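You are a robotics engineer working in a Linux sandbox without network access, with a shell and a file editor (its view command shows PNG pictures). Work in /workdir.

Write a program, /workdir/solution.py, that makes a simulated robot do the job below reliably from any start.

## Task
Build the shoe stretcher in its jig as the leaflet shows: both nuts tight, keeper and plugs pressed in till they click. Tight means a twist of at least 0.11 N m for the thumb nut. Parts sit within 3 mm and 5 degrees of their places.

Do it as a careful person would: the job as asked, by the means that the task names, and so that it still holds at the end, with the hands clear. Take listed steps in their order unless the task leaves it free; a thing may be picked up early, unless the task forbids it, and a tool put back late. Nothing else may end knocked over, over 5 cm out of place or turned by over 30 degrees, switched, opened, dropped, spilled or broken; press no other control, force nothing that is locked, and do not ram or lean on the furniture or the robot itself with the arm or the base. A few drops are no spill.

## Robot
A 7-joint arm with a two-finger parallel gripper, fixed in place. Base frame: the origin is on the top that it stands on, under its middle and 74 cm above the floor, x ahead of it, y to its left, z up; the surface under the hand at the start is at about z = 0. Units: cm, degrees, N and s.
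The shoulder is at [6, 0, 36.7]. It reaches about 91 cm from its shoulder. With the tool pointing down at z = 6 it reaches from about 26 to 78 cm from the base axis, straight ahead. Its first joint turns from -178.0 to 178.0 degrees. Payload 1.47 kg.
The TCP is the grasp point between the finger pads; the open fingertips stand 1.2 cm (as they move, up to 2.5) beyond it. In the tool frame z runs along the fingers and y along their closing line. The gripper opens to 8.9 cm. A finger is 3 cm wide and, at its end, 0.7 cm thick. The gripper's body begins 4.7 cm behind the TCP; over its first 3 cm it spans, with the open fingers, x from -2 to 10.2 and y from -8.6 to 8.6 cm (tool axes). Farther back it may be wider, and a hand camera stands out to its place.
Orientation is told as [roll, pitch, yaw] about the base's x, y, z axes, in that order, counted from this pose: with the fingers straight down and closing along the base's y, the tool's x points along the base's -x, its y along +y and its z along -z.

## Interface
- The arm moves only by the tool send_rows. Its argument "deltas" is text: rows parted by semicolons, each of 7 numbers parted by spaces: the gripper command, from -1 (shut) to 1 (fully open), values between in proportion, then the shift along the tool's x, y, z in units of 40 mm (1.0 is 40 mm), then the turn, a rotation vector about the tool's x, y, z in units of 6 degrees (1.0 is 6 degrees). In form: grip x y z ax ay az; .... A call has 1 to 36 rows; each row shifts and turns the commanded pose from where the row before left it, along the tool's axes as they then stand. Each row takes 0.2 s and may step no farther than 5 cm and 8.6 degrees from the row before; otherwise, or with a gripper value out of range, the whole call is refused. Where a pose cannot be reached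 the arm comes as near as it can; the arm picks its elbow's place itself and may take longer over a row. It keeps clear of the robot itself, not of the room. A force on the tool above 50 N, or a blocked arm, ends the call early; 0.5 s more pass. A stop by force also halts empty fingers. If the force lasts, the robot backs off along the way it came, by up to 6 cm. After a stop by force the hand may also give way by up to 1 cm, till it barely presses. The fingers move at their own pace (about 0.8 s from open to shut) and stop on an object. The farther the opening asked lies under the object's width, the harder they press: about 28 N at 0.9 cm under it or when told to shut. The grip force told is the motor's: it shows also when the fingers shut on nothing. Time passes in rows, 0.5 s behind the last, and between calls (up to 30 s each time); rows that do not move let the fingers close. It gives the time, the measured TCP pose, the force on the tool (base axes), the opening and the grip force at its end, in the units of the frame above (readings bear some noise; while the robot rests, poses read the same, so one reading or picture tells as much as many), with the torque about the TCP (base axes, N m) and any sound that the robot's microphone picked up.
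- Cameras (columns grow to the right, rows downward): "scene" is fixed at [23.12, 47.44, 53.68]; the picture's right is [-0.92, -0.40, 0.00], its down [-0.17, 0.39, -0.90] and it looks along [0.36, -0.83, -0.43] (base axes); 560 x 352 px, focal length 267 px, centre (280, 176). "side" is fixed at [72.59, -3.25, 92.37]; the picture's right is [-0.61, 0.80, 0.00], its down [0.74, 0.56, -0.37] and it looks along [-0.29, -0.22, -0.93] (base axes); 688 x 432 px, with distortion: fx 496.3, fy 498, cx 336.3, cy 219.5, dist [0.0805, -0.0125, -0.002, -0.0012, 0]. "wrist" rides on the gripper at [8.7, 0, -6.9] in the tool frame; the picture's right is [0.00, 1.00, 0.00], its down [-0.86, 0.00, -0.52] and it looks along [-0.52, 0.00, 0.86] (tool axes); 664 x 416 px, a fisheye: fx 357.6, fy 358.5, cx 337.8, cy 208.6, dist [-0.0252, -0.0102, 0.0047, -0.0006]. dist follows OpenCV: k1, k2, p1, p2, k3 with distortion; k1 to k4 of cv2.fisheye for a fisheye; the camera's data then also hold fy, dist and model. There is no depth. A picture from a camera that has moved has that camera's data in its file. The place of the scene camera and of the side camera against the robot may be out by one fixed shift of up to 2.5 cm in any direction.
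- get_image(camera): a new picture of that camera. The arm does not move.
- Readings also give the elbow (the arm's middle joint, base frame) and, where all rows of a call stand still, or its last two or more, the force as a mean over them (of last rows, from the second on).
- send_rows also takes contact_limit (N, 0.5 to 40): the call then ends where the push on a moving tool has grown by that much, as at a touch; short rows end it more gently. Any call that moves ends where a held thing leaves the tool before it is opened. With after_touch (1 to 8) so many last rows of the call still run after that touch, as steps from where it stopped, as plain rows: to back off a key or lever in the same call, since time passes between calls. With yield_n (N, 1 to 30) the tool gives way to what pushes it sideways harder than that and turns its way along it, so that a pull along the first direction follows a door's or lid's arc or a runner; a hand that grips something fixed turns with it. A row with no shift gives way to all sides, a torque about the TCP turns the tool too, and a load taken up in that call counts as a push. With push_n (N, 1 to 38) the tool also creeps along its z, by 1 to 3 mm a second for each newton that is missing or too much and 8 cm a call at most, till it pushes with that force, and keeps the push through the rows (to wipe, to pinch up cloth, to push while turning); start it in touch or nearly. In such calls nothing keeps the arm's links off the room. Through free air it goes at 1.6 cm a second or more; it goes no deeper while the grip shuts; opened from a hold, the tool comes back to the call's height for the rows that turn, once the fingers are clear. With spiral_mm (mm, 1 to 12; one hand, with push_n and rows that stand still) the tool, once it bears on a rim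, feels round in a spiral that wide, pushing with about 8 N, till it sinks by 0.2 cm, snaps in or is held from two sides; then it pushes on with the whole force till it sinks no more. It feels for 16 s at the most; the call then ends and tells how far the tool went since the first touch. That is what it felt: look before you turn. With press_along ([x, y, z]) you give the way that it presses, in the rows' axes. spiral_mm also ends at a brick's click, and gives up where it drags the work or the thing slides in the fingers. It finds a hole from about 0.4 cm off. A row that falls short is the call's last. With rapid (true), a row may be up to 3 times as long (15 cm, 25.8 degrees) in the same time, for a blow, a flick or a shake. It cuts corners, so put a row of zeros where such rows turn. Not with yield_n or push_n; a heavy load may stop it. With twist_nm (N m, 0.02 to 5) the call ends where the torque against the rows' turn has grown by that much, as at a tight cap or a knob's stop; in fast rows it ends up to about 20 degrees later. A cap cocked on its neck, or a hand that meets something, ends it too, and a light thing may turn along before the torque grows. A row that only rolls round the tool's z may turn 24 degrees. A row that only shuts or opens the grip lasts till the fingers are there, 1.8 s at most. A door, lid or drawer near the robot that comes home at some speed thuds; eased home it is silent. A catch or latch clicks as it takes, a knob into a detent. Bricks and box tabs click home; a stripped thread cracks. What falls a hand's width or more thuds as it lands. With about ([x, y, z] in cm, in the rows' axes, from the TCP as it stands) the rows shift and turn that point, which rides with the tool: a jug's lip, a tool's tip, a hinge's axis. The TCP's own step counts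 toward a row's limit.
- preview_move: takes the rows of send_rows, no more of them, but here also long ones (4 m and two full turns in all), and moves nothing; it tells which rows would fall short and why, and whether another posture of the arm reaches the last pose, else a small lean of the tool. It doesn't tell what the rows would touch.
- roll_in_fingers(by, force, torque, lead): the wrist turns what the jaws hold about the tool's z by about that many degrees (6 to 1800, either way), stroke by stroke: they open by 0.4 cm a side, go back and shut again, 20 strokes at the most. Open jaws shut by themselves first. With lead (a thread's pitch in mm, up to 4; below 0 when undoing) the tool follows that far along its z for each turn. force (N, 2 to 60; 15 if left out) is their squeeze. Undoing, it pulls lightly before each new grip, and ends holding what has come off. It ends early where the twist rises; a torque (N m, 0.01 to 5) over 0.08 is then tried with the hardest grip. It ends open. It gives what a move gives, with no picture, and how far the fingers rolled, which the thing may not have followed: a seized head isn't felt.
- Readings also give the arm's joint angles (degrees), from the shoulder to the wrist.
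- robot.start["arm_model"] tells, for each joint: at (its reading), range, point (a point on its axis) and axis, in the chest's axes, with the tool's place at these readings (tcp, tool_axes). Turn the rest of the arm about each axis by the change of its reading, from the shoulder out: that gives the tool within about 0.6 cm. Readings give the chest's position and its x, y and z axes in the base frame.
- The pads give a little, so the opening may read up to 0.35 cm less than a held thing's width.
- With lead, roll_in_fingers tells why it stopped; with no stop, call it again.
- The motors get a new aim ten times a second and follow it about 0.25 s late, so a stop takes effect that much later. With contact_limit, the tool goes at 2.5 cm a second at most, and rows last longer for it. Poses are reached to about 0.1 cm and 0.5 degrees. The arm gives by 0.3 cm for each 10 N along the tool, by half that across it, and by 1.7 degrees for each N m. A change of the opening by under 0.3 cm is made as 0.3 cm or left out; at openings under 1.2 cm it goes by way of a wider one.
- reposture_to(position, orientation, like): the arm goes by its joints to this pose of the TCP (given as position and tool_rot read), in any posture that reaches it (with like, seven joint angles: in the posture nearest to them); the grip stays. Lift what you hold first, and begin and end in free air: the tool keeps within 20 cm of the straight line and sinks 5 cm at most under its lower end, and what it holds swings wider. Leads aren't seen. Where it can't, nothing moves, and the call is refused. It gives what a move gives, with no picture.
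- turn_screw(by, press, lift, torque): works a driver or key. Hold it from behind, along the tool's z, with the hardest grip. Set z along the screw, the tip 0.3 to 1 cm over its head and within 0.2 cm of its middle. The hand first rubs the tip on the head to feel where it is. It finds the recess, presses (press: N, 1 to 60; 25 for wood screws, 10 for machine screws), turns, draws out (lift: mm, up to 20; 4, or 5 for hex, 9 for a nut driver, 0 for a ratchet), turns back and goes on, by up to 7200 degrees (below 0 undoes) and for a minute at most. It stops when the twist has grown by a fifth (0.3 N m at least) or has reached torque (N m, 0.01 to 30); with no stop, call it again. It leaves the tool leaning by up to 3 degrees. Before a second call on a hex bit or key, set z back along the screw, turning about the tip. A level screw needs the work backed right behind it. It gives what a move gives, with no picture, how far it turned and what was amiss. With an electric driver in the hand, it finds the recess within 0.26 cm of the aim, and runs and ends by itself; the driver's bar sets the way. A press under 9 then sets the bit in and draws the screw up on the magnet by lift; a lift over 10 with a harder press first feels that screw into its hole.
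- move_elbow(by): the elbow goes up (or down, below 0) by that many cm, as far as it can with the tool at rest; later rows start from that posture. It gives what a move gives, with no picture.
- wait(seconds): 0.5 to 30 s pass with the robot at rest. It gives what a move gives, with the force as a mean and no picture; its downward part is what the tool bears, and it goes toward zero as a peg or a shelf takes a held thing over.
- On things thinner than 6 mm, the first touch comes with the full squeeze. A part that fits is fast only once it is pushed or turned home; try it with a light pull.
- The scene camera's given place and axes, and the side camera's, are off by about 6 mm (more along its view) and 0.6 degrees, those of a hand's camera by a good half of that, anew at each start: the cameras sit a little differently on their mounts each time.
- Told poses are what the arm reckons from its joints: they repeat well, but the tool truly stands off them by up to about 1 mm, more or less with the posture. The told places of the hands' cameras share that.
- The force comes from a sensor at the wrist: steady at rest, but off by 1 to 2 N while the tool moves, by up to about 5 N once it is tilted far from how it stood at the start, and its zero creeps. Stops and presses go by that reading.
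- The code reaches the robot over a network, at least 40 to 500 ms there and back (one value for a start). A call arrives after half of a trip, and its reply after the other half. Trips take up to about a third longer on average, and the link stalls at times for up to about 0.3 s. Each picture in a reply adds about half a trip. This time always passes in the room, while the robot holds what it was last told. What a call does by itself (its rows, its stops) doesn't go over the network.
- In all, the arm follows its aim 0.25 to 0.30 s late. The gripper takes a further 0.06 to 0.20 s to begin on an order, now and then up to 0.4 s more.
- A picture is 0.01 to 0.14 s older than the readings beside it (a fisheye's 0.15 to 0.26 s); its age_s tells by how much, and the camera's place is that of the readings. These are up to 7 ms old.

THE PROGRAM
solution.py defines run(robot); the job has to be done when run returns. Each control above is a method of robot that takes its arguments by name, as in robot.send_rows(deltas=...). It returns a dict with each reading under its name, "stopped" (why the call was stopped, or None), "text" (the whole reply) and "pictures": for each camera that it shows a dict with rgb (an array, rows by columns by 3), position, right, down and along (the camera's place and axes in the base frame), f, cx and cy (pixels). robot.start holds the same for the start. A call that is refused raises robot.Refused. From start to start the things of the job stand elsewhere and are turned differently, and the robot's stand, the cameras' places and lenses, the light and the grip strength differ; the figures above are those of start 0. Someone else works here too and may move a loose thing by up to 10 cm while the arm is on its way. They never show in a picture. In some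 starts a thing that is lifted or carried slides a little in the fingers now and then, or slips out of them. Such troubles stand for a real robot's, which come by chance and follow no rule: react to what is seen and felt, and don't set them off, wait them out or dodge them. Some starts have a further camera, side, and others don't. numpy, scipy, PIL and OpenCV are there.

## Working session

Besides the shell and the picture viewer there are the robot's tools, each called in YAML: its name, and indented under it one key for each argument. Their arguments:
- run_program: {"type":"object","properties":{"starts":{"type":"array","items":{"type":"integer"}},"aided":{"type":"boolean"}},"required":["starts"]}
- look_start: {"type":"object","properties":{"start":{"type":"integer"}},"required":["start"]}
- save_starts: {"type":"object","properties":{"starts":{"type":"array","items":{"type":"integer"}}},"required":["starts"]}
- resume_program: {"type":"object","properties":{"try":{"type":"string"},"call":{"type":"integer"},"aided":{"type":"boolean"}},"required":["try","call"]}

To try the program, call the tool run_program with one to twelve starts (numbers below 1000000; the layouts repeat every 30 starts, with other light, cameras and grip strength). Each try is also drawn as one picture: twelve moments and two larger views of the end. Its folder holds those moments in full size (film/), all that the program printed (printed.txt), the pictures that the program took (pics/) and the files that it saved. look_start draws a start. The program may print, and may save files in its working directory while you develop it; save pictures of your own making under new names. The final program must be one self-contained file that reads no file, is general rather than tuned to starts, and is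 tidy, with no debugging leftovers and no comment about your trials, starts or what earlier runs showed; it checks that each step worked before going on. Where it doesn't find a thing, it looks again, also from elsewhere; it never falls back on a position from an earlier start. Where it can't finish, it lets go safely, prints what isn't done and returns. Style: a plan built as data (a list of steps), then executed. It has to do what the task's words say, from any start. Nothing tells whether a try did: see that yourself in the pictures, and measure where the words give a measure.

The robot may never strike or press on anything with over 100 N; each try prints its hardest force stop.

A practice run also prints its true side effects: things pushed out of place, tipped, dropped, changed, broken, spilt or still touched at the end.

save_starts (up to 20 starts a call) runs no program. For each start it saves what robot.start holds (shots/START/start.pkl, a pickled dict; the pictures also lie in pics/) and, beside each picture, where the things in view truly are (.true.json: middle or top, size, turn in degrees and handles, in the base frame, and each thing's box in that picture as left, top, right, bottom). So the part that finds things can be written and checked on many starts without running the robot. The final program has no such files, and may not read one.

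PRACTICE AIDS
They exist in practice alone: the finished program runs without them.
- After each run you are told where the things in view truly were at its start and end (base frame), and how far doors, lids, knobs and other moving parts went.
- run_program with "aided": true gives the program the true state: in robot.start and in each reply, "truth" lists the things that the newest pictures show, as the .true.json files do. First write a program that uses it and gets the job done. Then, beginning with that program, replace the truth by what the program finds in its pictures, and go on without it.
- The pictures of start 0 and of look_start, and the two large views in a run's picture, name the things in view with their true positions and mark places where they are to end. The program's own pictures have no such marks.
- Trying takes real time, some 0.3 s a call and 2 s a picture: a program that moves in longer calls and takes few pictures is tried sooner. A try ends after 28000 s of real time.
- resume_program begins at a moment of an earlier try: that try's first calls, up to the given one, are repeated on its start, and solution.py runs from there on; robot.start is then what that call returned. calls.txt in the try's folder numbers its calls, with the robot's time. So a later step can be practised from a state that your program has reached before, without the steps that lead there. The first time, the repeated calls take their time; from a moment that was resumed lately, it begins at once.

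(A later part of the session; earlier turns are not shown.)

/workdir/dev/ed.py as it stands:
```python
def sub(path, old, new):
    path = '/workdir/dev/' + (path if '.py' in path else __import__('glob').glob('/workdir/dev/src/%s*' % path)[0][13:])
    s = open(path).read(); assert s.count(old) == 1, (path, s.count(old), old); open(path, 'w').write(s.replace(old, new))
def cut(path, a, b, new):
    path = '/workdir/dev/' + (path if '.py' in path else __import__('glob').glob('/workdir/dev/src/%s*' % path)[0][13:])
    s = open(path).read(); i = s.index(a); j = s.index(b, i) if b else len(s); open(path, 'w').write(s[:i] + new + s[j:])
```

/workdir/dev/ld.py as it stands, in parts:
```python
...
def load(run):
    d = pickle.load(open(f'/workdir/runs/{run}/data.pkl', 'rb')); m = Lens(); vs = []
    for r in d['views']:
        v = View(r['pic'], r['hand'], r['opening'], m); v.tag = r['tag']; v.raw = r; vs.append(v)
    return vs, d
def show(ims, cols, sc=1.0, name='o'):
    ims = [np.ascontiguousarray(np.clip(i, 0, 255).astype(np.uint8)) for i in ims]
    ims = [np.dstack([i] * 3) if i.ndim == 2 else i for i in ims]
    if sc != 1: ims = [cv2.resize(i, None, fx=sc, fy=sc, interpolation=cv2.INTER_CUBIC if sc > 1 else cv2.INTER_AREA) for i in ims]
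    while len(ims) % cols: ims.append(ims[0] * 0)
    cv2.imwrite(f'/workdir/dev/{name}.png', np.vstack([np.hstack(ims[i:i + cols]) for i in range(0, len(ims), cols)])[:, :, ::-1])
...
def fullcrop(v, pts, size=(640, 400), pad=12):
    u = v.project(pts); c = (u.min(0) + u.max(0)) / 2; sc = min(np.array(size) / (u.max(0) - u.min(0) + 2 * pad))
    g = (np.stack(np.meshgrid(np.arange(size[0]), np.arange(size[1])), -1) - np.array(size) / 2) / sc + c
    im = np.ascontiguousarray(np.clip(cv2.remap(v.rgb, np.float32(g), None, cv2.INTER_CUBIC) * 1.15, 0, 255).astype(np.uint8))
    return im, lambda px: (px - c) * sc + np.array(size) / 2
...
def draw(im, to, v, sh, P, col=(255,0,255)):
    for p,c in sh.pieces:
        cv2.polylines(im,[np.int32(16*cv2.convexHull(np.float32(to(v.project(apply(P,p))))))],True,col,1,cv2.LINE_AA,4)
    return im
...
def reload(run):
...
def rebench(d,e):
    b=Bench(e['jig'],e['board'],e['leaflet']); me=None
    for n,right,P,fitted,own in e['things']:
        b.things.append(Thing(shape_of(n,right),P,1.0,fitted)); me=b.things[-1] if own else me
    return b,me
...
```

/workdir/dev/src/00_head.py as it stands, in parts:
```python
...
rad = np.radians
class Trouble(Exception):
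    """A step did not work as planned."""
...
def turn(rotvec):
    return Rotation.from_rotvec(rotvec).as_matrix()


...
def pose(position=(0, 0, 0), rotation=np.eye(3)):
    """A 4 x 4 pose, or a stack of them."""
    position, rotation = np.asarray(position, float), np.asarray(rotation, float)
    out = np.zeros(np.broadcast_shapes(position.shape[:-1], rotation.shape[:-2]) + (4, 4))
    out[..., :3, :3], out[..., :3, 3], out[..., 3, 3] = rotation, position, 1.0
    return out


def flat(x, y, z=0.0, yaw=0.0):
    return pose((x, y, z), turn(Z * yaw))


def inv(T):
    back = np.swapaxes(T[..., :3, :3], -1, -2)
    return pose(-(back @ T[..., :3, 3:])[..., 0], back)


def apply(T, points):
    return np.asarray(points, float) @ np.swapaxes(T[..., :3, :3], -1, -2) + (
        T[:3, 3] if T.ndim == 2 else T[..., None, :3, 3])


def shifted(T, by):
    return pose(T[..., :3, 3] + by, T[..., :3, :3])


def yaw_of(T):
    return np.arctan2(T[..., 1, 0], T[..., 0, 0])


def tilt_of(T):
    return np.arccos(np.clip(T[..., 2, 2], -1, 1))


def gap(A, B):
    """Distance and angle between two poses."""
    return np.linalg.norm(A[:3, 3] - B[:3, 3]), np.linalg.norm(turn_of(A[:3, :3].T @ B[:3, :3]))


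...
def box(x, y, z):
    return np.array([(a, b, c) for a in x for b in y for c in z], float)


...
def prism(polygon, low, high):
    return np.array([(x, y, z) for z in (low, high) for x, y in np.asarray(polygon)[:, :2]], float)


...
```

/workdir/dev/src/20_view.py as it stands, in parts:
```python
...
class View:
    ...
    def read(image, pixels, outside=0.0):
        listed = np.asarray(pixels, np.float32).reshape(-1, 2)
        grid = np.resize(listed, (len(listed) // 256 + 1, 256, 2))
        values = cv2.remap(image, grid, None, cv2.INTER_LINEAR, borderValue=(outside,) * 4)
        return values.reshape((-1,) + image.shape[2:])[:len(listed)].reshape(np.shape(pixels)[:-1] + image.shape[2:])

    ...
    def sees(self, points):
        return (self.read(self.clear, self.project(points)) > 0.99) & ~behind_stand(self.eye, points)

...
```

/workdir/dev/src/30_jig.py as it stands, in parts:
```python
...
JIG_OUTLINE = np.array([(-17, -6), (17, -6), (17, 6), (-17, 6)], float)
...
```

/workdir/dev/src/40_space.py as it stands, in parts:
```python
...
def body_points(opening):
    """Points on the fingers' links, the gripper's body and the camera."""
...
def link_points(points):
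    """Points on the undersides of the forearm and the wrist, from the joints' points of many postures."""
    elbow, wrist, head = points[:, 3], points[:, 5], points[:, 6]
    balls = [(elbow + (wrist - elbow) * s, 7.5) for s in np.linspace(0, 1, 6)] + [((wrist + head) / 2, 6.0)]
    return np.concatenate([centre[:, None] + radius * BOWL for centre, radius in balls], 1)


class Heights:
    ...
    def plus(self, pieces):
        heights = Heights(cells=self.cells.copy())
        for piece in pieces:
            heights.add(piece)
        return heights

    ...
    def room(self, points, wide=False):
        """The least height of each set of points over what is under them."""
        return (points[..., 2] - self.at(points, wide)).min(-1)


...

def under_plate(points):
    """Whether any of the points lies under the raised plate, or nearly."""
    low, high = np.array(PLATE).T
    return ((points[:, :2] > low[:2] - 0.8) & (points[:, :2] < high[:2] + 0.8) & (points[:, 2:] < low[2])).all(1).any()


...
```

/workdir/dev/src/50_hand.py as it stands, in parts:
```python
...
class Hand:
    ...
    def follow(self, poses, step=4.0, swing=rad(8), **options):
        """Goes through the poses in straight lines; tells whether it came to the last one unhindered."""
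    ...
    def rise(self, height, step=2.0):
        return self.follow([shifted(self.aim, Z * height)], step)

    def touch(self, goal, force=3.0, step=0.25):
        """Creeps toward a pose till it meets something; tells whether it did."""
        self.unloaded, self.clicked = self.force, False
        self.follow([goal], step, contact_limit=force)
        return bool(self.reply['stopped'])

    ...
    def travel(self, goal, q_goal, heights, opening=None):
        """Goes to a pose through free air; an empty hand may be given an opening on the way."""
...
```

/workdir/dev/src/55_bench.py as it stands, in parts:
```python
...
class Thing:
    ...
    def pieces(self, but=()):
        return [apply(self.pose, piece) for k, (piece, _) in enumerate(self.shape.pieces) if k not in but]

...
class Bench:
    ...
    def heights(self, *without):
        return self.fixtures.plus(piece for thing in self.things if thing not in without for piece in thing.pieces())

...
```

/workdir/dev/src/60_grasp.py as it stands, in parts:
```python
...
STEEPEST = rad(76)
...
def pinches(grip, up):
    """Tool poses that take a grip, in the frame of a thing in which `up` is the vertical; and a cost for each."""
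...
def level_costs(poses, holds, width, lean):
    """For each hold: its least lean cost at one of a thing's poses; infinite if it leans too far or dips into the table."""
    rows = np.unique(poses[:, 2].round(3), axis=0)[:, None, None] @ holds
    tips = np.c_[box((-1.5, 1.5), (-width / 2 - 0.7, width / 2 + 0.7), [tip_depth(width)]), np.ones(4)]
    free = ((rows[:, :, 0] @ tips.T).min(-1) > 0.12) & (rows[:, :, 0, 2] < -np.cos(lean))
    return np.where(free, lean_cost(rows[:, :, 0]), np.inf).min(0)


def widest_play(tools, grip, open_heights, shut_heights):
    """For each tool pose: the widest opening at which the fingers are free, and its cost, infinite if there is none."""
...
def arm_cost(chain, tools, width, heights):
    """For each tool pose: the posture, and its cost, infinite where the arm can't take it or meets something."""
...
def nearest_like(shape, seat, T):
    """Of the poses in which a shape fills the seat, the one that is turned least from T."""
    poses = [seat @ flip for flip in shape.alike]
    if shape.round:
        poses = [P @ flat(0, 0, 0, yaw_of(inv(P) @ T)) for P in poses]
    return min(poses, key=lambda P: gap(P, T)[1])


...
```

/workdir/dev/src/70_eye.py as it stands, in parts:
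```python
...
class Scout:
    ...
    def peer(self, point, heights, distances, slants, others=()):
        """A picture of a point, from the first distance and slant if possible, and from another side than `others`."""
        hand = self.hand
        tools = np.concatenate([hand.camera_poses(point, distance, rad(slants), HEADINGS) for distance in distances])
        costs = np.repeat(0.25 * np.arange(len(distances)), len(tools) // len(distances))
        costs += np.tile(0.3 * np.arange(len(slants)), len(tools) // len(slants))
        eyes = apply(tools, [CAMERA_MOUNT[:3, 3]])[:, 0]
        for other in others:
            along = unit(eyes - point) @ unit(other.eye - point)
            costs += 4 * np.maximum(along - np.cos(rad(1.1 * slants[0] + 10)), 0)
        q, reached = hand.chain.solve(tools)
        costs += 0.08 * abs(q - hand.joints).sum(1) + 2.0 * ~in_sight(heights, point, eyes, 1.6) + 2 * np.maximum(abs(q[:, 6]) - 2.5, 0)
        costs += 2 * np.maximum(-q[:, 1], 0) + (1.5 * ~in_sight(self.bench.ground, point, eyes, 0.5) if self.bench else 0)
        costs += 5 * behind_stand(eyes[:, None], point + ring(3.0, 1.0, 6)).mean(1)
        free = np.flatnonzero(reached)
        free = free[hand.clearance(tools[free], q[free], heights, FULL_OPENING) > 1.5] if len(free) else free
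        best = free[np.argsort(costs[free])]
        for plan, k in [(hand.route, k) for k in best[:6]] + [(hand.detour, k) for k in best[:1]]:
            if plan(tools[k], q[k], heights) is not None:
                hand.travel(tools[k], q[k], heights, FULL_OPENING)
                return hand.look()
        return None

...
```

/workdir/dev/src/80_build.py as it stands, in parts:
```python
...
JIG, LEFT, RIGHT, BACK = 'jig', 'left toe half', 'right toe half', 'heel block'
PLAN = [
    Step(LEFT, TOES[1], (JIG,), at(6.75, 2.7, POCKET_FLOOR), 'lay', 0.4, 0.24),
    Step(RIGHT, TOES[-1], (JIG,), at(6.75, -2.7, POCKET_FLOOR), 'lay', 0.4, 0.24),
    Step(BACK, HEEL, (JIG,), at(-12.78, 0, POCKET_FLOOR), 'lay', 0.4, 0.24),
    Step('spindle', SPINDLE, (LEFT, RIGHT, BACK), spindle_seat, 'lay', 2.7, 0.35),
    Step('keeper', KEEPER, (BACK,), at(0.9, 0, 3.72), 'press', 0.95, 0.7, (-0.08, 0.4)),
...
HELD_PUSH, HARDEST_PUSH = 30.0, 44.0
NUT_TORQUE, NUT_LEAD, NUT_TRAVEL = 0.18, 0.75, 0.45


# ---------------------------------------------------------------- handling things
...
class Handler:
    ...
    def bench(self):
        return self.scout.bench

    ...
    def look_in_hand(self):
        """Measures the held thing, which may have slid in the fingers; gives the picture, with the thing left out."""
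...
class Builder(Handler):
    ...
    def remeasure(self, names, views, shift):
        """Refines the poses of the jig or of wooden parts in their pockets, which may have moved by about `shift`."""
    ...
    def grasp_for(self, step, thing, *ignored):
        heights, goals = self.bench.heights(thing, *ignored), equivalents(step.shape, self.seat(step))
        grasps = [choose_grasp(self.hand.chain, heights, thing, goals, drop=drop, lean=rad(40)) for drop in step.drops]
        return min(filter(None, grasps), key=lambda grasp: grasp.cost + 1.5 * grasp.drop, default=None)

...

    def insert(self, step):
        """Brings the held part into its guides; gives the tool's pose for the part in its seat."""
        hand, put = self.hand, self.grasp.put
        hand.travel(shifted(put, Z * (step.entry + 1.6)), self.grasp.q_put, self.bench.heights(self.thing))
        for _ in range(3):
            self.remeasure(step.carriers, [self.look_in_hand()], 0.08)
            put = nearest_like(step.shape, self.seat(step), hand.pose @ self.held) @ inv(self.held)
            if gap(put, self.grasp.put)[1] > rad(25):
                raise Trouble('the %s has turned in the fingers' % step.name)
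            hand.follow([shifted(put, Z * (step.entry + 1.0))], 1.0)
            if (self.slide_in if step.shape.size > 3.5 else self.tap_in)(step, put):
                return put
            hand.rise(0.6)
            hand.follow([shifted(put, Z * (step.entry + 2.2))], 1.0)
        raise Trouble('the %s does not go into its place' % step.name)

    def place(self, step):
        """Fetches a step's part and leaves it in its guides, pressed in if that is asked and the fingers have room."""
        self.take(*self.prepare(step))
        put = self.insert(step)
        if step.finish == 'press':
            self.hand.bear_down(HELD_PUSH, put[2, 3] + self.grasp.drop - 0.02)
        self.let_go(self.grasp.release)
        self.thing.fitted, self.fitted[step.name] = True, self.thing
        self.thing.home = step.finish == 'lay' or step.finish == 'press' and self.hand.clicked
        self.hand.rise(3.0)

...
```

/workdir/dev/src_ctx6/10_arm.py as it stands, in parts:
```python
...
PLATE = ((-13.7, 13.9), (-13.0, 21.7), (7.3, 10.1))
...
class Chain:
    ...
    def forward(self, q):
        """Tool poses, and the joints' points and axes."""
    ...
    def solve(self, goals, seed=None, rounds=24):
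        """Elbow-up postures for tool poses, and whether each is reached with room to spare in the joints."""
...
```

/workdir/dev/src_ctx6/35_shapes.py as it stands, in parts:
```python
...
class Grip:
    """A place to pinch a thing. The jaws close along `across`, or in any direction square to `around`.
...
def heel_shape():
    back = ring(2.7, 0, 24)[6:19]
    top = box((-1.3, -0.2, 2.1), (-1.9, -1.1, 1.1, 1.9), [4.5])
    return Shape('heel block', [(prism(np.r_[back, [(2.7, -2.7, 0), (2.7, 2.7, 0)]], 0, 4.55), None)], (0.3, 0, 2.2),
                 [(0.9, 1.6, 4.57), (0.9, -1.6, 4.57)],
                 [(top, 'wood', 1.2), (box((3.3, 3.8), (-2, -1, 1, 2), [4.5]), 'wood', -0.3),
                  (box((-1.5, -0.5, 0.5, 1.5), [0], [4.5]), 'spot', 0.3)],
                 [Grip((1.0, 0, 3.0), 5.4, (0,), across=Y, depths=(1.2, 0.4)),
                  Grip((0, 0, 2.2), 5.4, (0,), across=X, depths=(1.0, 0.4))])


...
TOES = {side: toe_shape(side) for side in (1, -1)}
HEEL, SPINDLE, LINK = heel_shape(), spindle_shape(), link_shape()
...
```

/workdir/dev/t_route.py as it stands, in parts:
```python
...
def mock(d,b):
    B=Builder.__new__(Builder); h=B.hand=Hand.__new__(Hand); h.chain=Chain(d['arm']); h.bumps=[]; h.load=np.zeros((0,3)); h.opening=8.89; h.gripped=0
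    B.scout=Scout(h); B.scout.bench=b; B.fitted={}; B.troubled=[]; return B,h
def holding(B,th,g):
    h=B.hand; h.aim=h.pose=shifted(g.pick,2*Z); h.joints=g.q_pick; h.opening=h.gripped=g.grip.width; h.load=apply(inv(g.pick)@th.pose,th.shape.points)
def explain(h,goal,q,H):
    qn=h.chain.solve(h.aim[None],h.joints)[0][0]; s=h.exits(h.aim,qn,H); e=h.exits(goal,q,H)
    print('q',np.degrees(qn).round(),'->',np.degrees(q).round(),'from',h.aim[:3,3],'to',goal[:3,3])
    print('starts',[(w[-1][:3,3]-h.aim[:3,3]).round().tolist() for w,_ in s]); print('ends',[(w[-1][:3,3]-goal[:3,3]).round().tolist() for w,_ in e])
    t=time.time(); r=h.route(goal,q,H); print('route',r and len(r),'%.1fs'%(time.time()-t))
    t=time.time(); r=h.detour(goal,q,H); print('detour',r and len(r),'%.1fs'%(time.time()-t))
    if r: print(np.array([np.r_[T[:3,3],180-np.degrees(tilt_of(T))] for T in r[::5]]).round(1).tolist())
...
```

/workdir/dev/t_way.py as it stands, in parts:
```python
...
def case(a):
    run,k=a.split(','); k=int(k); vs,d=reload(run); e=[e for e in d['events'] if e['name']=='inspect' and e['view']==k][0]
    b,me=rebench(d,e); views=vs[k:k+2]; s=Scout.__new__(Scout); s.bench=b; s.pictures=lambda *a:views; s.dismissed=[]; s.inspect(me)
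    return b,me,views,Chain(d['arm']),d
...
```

```bash
cd /workdir/dev; export OMP_NUM_THREADS=1; cat > t_x.py <<'E'
exec(open('/workdir/dev/ld.py').read())
seen={}
for p in sorted(glob.glob('/workdir/runs/02[12345]*/data.pkl')):
    run=p.split('/')[-2]; d=pickle.load(open(p,'rb'))
    if 'jig' in d: seen[int(run.split('start')[1])]=d['jig']
pickle.dump(seen,open('jigs.pkl','wb'))
low,high=np.array(PLATE).T
for k,J in sorted(seen.items()):
    f=lambda P:np.minimum(P[:,:2]-low[:2],high[:2]-P[:,:2]).min(1).max()
    a=f(apply(J@flat(-9.65,0,4.58),SPINDLE.points)); h=f(apply(J@flat(-12.78,0,1.2),HEEL.points)); t=f(apply(J,prism(JIG_OUTLINE,0,0)))
    print(k,J[:2,3].round(),'%.0f'%np.degrees(yaw_of(J)),*(['knob %.1f heel %.1f jig %.1f'%(a,h,t)] if max(a,t)>-3 else []),end=' | ')
E
timeout 900 python t_x.py
```

```text
0 [ 46. -25.] 180 | 2 [50. 15.] -135 | 3 [ 46. -24.] 180 | 4 [29. 24.] 0 knob -1.5 heel -0.8 jig 1.9 | 5 [ 24. -19.] -90 | 6 [50. 22.] -135 | 7 [ 46. -25.] 180 | 8 [ 19. -19.] -90 knob -4.0 heel -2.8 jig 0.5 | 9 [24. 25.] 0 knob -1.4 heel -0.2 jig 3.2 | 10 [ 24. -19.] -90 | 11 [ 34. -14.] -45 | 12 [ 24. -19.] -90 | 13 [34. 25.] 0 knob -1.5 heel -4.7 jig -3.2 | 14 [24. 46.] -90 | 15 [29. 24.] -0 knob -1.5 heel -0.9 jig 2.0 | 16 [25. 46.] -90 | 17 [ 19. -19.] -90 knob -4.0 heel -2.8 jig 0.5 | 18 [ 46. -25.] -180 | 19 [34. 25.] -0 knob -1.6 heel -4.6 jig -3.1 | 20 [24. 36.] -90 | 21 [27.  7.] -45 knob 1.1 heel -1.4 jig 3.1 | 22 [50. 15.] -135 | 23 [34. 25.] 0 knob -1.6 heel -4.6 jig -3.0 | 24 [29. 25.] 0 knob -1.5 heel -0.9 jig 2.0 | 25 [34. 24.] 0 knob -1.5 heel -4.6 jig -3.1 | 26 [43.  8.] -135 | 27 [50. 22.] -135 | 28 [43.  8.] -135 | 29 [50. 22.] -135 | 
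```

```bash
cd /workdir/dev; export OMP_NUM_THREADS=1; ./iv 025_start16 heel | head -3; cat > t_g.py <<'E'
exec(open('/workdir/dev/t_way.py').read().split("if __name__")[0])
def counts(b,me,chain):
  H=b.heights(me); whole=H.plus(me.pieces())
  for grip in me.shape.grips:
    holds,costs=pinches(grip,me.pose[2,:3]); lc=level_costs(me.pose[None],holds,grip.width,STEEPEST) if len(holds) else np.zeros(0); ok=np.isfinite(lc); picks=me.pose@holds[ok]
    if not len(picks): print(grip.centre,'none'); continue
    q,r=chain.solve(picks); r6=r&chain.solve(shifted(picks,Z*6.0),q,8)[1]
    o,c=widest_play(picks,grip,whole,H.plus(me.pieces(grip.pieces))); q,a=arm_cost(chain,picks,grip.width,whole)
    body=whole.room(apply(picks,body_points(grip.width+1)),True)>.4
    print(np.round(grip.centre,1),grip.rough,len(picks),'reach',r.sum(),'+6',r6.sum(),'fingers',np.isfinite(c).sum(),'body',body.sum(),'arm',np.isfinite(a).sum(),'all',np.isfinite(a+c).sum(),'leans',np.unique((180-np.degrees(tilt_of(picks[np.isfinite(a)]))).round()))
if __name__=='__main__':
  b,me,views,chain,d=case(sys.argv[1]); print(me.pose[:3,3],np.degrees(yaw_of(me.pose))); counts(b,me,chain)
  show([draw(np.ascontiguousarray(np.uint8(v.rgb)),lambda x:x,v,me.shape,me.pose) for v in views],2,0.7)
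E
timeout 300 python t_g.py 025_start16,$(./iv 025_start16 heel | sed -n 2p | cut -d' ' -f1 | cut -c2-)
```

```text
v32 True <heel block [ 22.66 -18.64   0.01] y0.2 t0.0 s5.64> TRUE heel block d[ 0.03 -0.06 -0.02] dyaw 0.2 tilt 0
v37 True <heel block [ 22.66 -25.06   0.  ] y5.4 t0.0 s5.43> TRUE heel block d[ 0.01 -0.05 -0.02] dyaw 0.4 tilt 0
v43 True <heel block [ 22.64 -25.01   0.  ] y5.2 t0.0 s5.27> TRUE heel block d[ 0.06 -0.03 -0.02] dyaw 0.2 tilt 0
[-0.492 23.353  0.003] -84.64256464617571
[1. 0. 3.] 0.0 568 reach 175 +6 139 fingers 0 body 9 arm 0 all 0 leans []
[0.  0.  2.2] 0.0 488 reach 298 +6 280 fingers 0 body 0 arm 0 all 0 leans []
```

View /workdir/dev/o.png

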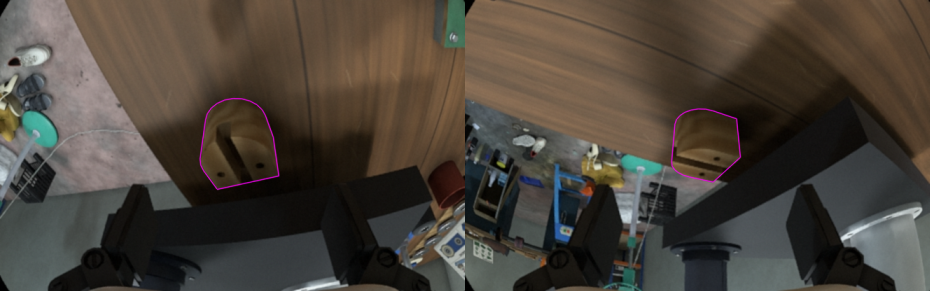

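```bash
cd /workdir/dev; export OMP_NUM_THREADS=1; cat > e.py <<'E'
from ed import *
sub('35', '''                  Grip((0, 0, 2.2), 5.4, (0,), across=X, depths=(1.0, 0.4))])
''', '''                  Grip((0, 0, 2.2), 5.4, (0,), across=X, depths=(1.0, 0.4)),
                  Grip((-0.4, 0, 2.6), 5.4, (0,), across=Y, depths=(0.8, 0.4), rough=2.0)]
                 + [Grip((0, y, 2.6), 5.4, (0,), across=X, depths=(0.8, 0.4), rough=3.0) for y in (-0.8, 0.8)])
''')
sub('40', '''def under_plate(points):
    """Whether any of the points lies under the raised plate, or nearly."""
    low, high = np.array(PLATE).T
    return ((points[:, :2] > low[:2] - 0.8) & (points[:, :2] < high[:2] + 0.8) &''', '''def under_plate(points, margin=0.8):
    """Whether any of the points lies under the raised plate, or nearly."""
    low, high = np.array(PLATE).T
    return ((points[:, :2] > low[:2] - margin) & (points[:, :2] < high[:2] + margin) &''')
sub('80', '''NUT_TORQUE, NUT_LEAD, NUT_TRAVEL = 0.18, 0.75, 0.45
''', '''NUT_TORQUE, NUT_LEAD, NUT_TRAVEL = 0.18, 0.75, 0.45
KNOB_DOWN = pose((-5.85, 0, 1.95), turn(Y * rad(-12))) @ flat(5.85, 0)  # from the spindle's seat: its rod just over the heel
''')
sub('80', '''        hand = self.hand
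        hand.follow([shifted(put, Z * (step.entry + 0.45))], 1.0)
        hand.touch(shifted(put, -Z * 0.25))
''', '''        hand = self.hand
        hand.touch(shifted(put, -Z * 0.25))
''')
cut('80', "    def insert(self, step):", "    def place(self, step):", '''    def way_in(self, step, put):
        """Tool poses down to just over a part's guides. A knob that belongs under the robot's plate comes in low, from the side."""
        if step.shape is SPINDLE and under_plate(apply(put, self.hand.load)):
            seat = put @ self.held
            low = seat @ KNOB_DOWN @ inv(self.held)
            for aside in (shifted(low, side * length * seat[:3, 1]) for length in range(3, 20) for side in (1, -1)):
                if not under_plate(apply(aside, self.hand.load), 2.5):
                    return [shifted(aside, Z * 1.5), aside, low, shifted(put, Z * 1.3)]
        return [shifted(put, Z * (step.entry + over)) for over in (1.7, 1.0, 0.45)]

    def insert(self, step):
        """Brings the held part into its guides; gives the tool's pose for the part in its seat."""
        hand = self.hand
        hand.travel(self.way_in(step, self.grasp.put)[0], self.grasp.q_put, self.bench.heights(self.thing))
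        for _ in range(3):
            self.remeasure(step.carriers, [self.look_in_hand()], 0.08)
            put = nearest_like(step.shape, self.seat(step), hand.pose @ self.held) @ inv(self.held)
            if gap(put, self.grasp.put)[1] > rad(25):
                raise Trouble('the %s has turned in the fingers' % step.name)
            way = self.way_in(step, put)
            hand.follow(way[1:], 0.7, rad(3))
            if (self.slide_in if step.shape.size > 3.5 else self.tap_in)(step, put):
                return put
            hand.rise(0.6)
            hand.follow(way[::-1], 1.0, rad(3))
        raise Trouble('the %s does not go into its place' % step.name)

''')
E
python e.py; timeout 300 python t_g.py 025_start16,37; timeout 300 python t_route.py 025_start16,37,aside | cut -c1-200; cat > t_x.py <<'E'
exec(open('/workdir/dev/t_route.py').read().split("if __name__")[0])
vs,d=reload('025_start21'); e=[e for e in d['events'] if e['name']=='inspect' and e['view']==53][0]
b,me=rebench(d,e); B,h=mock(d,b)
for t in b.things:
    if t.fitted: B.fitted[{TOES[1]:LEFT,TOES[-1]:RIGHT,HEEL:BACK}.get(t.shape,t.shape.name)]=t
g=B.grasp_for(PLAN[3],me); holding(B,me,g); B.held=inv(g.pick)@me.pose; way=np.array(B.way_in(PLAN[3],g.put)+[g.put]); H=b.heights(me)
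q,ok=h.chain.solve(way); print(ok,np.degrees(q).round(),H.room(apply(way,body_points(1.0))),H.room(link_points(h.chain.forward(q)[1])),way[:,:3,3])
explain(h,way[0],g.q_put,H)
vs,d=reload('025_start26'); T=[t for r in d['views'][26:] for t in r['truth'] if 'heel' in t['name']][0]; print(T); ims=[]
c=np.array(T['centre'])
for k in range(24,120):
    v=vs[k]
    if v.sees(c+box((-3,3),(-3,3),(0,))).all() and np.linalg.norm(v.eye-c)<50 and len(ims)<6: ims.append(fullcrop(v,c+box((-6,6),(-6,6),(-2,2)),(300,200))[0]); print(k,end=' ')
show(ims,3)
E
timeout 600 python t_x.py | cut -c1-200
```

```text
[-0.492 23.353  0.003] -84.64256464617571
[1. 0. 3.] 0.0 568 reach 175 +6 139 fingers 0 body 9 arm 0 all 0 leans []
[0.  0.  2.2] 0.0 488 reach 298 +6 280 fingers 0 body 0 arm 0 all 0 leans []
[-0.4  0.   2.6] 2.0 548 reach 200 +6 140 fingers 198 body 113 arm 0 all 0 leans []
[ 0.  -0.8  2.6] 3.0 548 reach 354 +6 334 fingers 0 body 0 arm 0 all 0 leans []
[0.  0.8 2.6] 3.0 548 reach 348 +6 336 fingers 0 body 0 arm 0 all 0 leans []
[ True  True False  True  True] [[ 35. -10.   0. 171.  21.  22.  60.]
 [ 36.  -5.   0. 170.  26.  18.  56.]
 [ 34. -15.  -0. 179.  26.  18.  55.]
 [ 26.   0.   0. 171.  52.  24.  21.]
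 [ 28.   5.   0. 169.  60.  22.  15.]] [9.899 8.399 8.399 3.398 2.098] [ 6.868  6.232  0.054 11.705 14.764] [[26.381 15.278 11.899]
 [26.381 15.278 10.399]
 [22.821 11.767 10.399]
 [23.245 11.338  7.746]
 [23.245 11.338  6.446]]
q [ 68.  24.  -0. 140.  39.  30.  31.] -> [ 28.   5.   0. 169.  60.  22.  15.] from [16.291 35.001  5.349] to [26.381 15.278 11.899]
starts [[2.0, 8.0, 4.0], [2.0, 8.0, 13.0], [2.0, 8.0, 28.0], [0.0, 0.0, 0.0], [0.0, 0.0, 4.0], [0.0, 0.0, 8.0], [0.0, 0.0, 13.0], [0.0, 0.0, 20.0], [0.0, 0.0, 28.0], [0.0, 0.0, 36.0], [2.0, 8.0, 4.0],
ends [[10.0, 8.0, 4.0], [10.0, 8.0, 13.0], [0.0, 0.0, 0.0], [10.0, 8.0, 4.0], [10.0, 8.0, 6.0]]
route 11 0.1s
detour 26 0.0s
[[17.1, 34.3, 5.8, 19.8], [20.5, 30.8, 7.7, 17.2], [23.2, 26.8, 9.3, 14.7], [25.0, 22.7, 10.5, 12.2], [26.1, 18.5, 11.4, 9.8], [26.4, 15.3, 11.9, 8.0]]
{'name': 'heel block', 'centre': [19.5, -4.7, 2.7], 'size': [5.4, 5.4, 4.6], 'yaw': 130.0, 'tilt': 90, 'foot_top_z': [0.0, 5.4]}
24 25 26 29 33 43 Traceback (most recent call last):
  File "/workdir/dev/t_route.py", line 21, in <module>
    B.take=lambda th,gr:setattr(B,'g',gr); B.set_down=lambda *a:None; B.put_aside(me,lambda goal:B.grasp_for(PLAN[0],Thing(me.shape,goal),me)); g=B.g; lift=1.8
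                                                                      ~~~~~~~~~~~^^^^^^^^^^^^^^^^^^^^^^^^^^^^^^^^^^^^^^^^^^^^^^^^^^^^^^^^^^^^^
  File "/workdir/dev/src/80_build.py", line 156, in put_aside
    raise Trouble('no way to take the %s' % thing.shape.name)
Trouble: no way to take the heel block
```

View /workdir/dev/o.png

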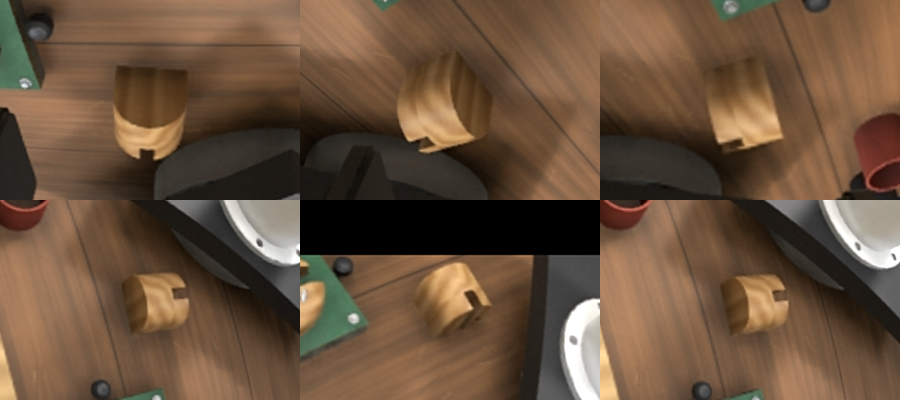

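```bash
cd /workdir; ls dev dev/src; wc -l dev/src/*
```

```text
dev:
all.txt
base.py
c1.py
c2.py
c3.py
c_keeper.pkl
c_nut.pkl
c_plug.pkl
collect.py
collect2.py
colours.pkl
crops.py
debug.py
e.py
ed.py
fits.py
hv.py
iv
jig_cam.pkl
jig_tool.pkl
jig_tp.pkl
jigfit.py
jigs.pkl
lay.py
ld.py
leaf.py
lg
m2.py
m3.py
m4.py
m5.py
m6.py
m7.py
m_scene0.png
m_scene1.png
m_scene2.png
m_side0.png
m_side1.png
m_side2.png
m_toe.py
m_wrist0.png
m_wrist1.png
m_wrist2.png
mk
mm.py
mont.py
o.png
o2.png
pics.py
prev.pkl
reg
sm
src
src_ctx3
src_ctx4
src_ctx5
src_ctx6
t_big.py
t_blk.py
t_c.py
t_cand.py
t_fine.py
t_g.py
t_hard.py
t_ik.py
t_insp.py
t_l.py
t_n.py
t_plan.py
t_prev.py
t_prof.py
t_prof2.py
t_prof3.py
t_px.py
t_regrasp.py
t_route.py
t_s2.py
t_s3.py
t_s4.py
t_small.py
t_tap.py
t_wall.py
t_way.py
t_x.py
t_x2.py
toes.pkl
vt.py
x_prev.py
x_push.py

dev/src:
00_head.py
10_arm.py
20_view.py
30_jig.py
35_shapes.py
40_space.py
45_find.py
50_hand.py
55_bench.py
60_grasp.py
70_eye.py
80_build.py
   112 dev/src/00_head.py
    65 dev/src/10_arm.py
   172 dev/src/20_view.py
    97 dev/src/30_jig.py
   148 dev/src/35_shapes.py
   162 dev/src/40_space.py
   399 dev/src/45_find.py
   227 dev/src/50_hand.py
   132 dev/src/55_bench.py
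   214 dev/src/60_grasp.py
   132 dev/src/70_eye.py
   440 dev/src/80_build.py
  2300 total
```

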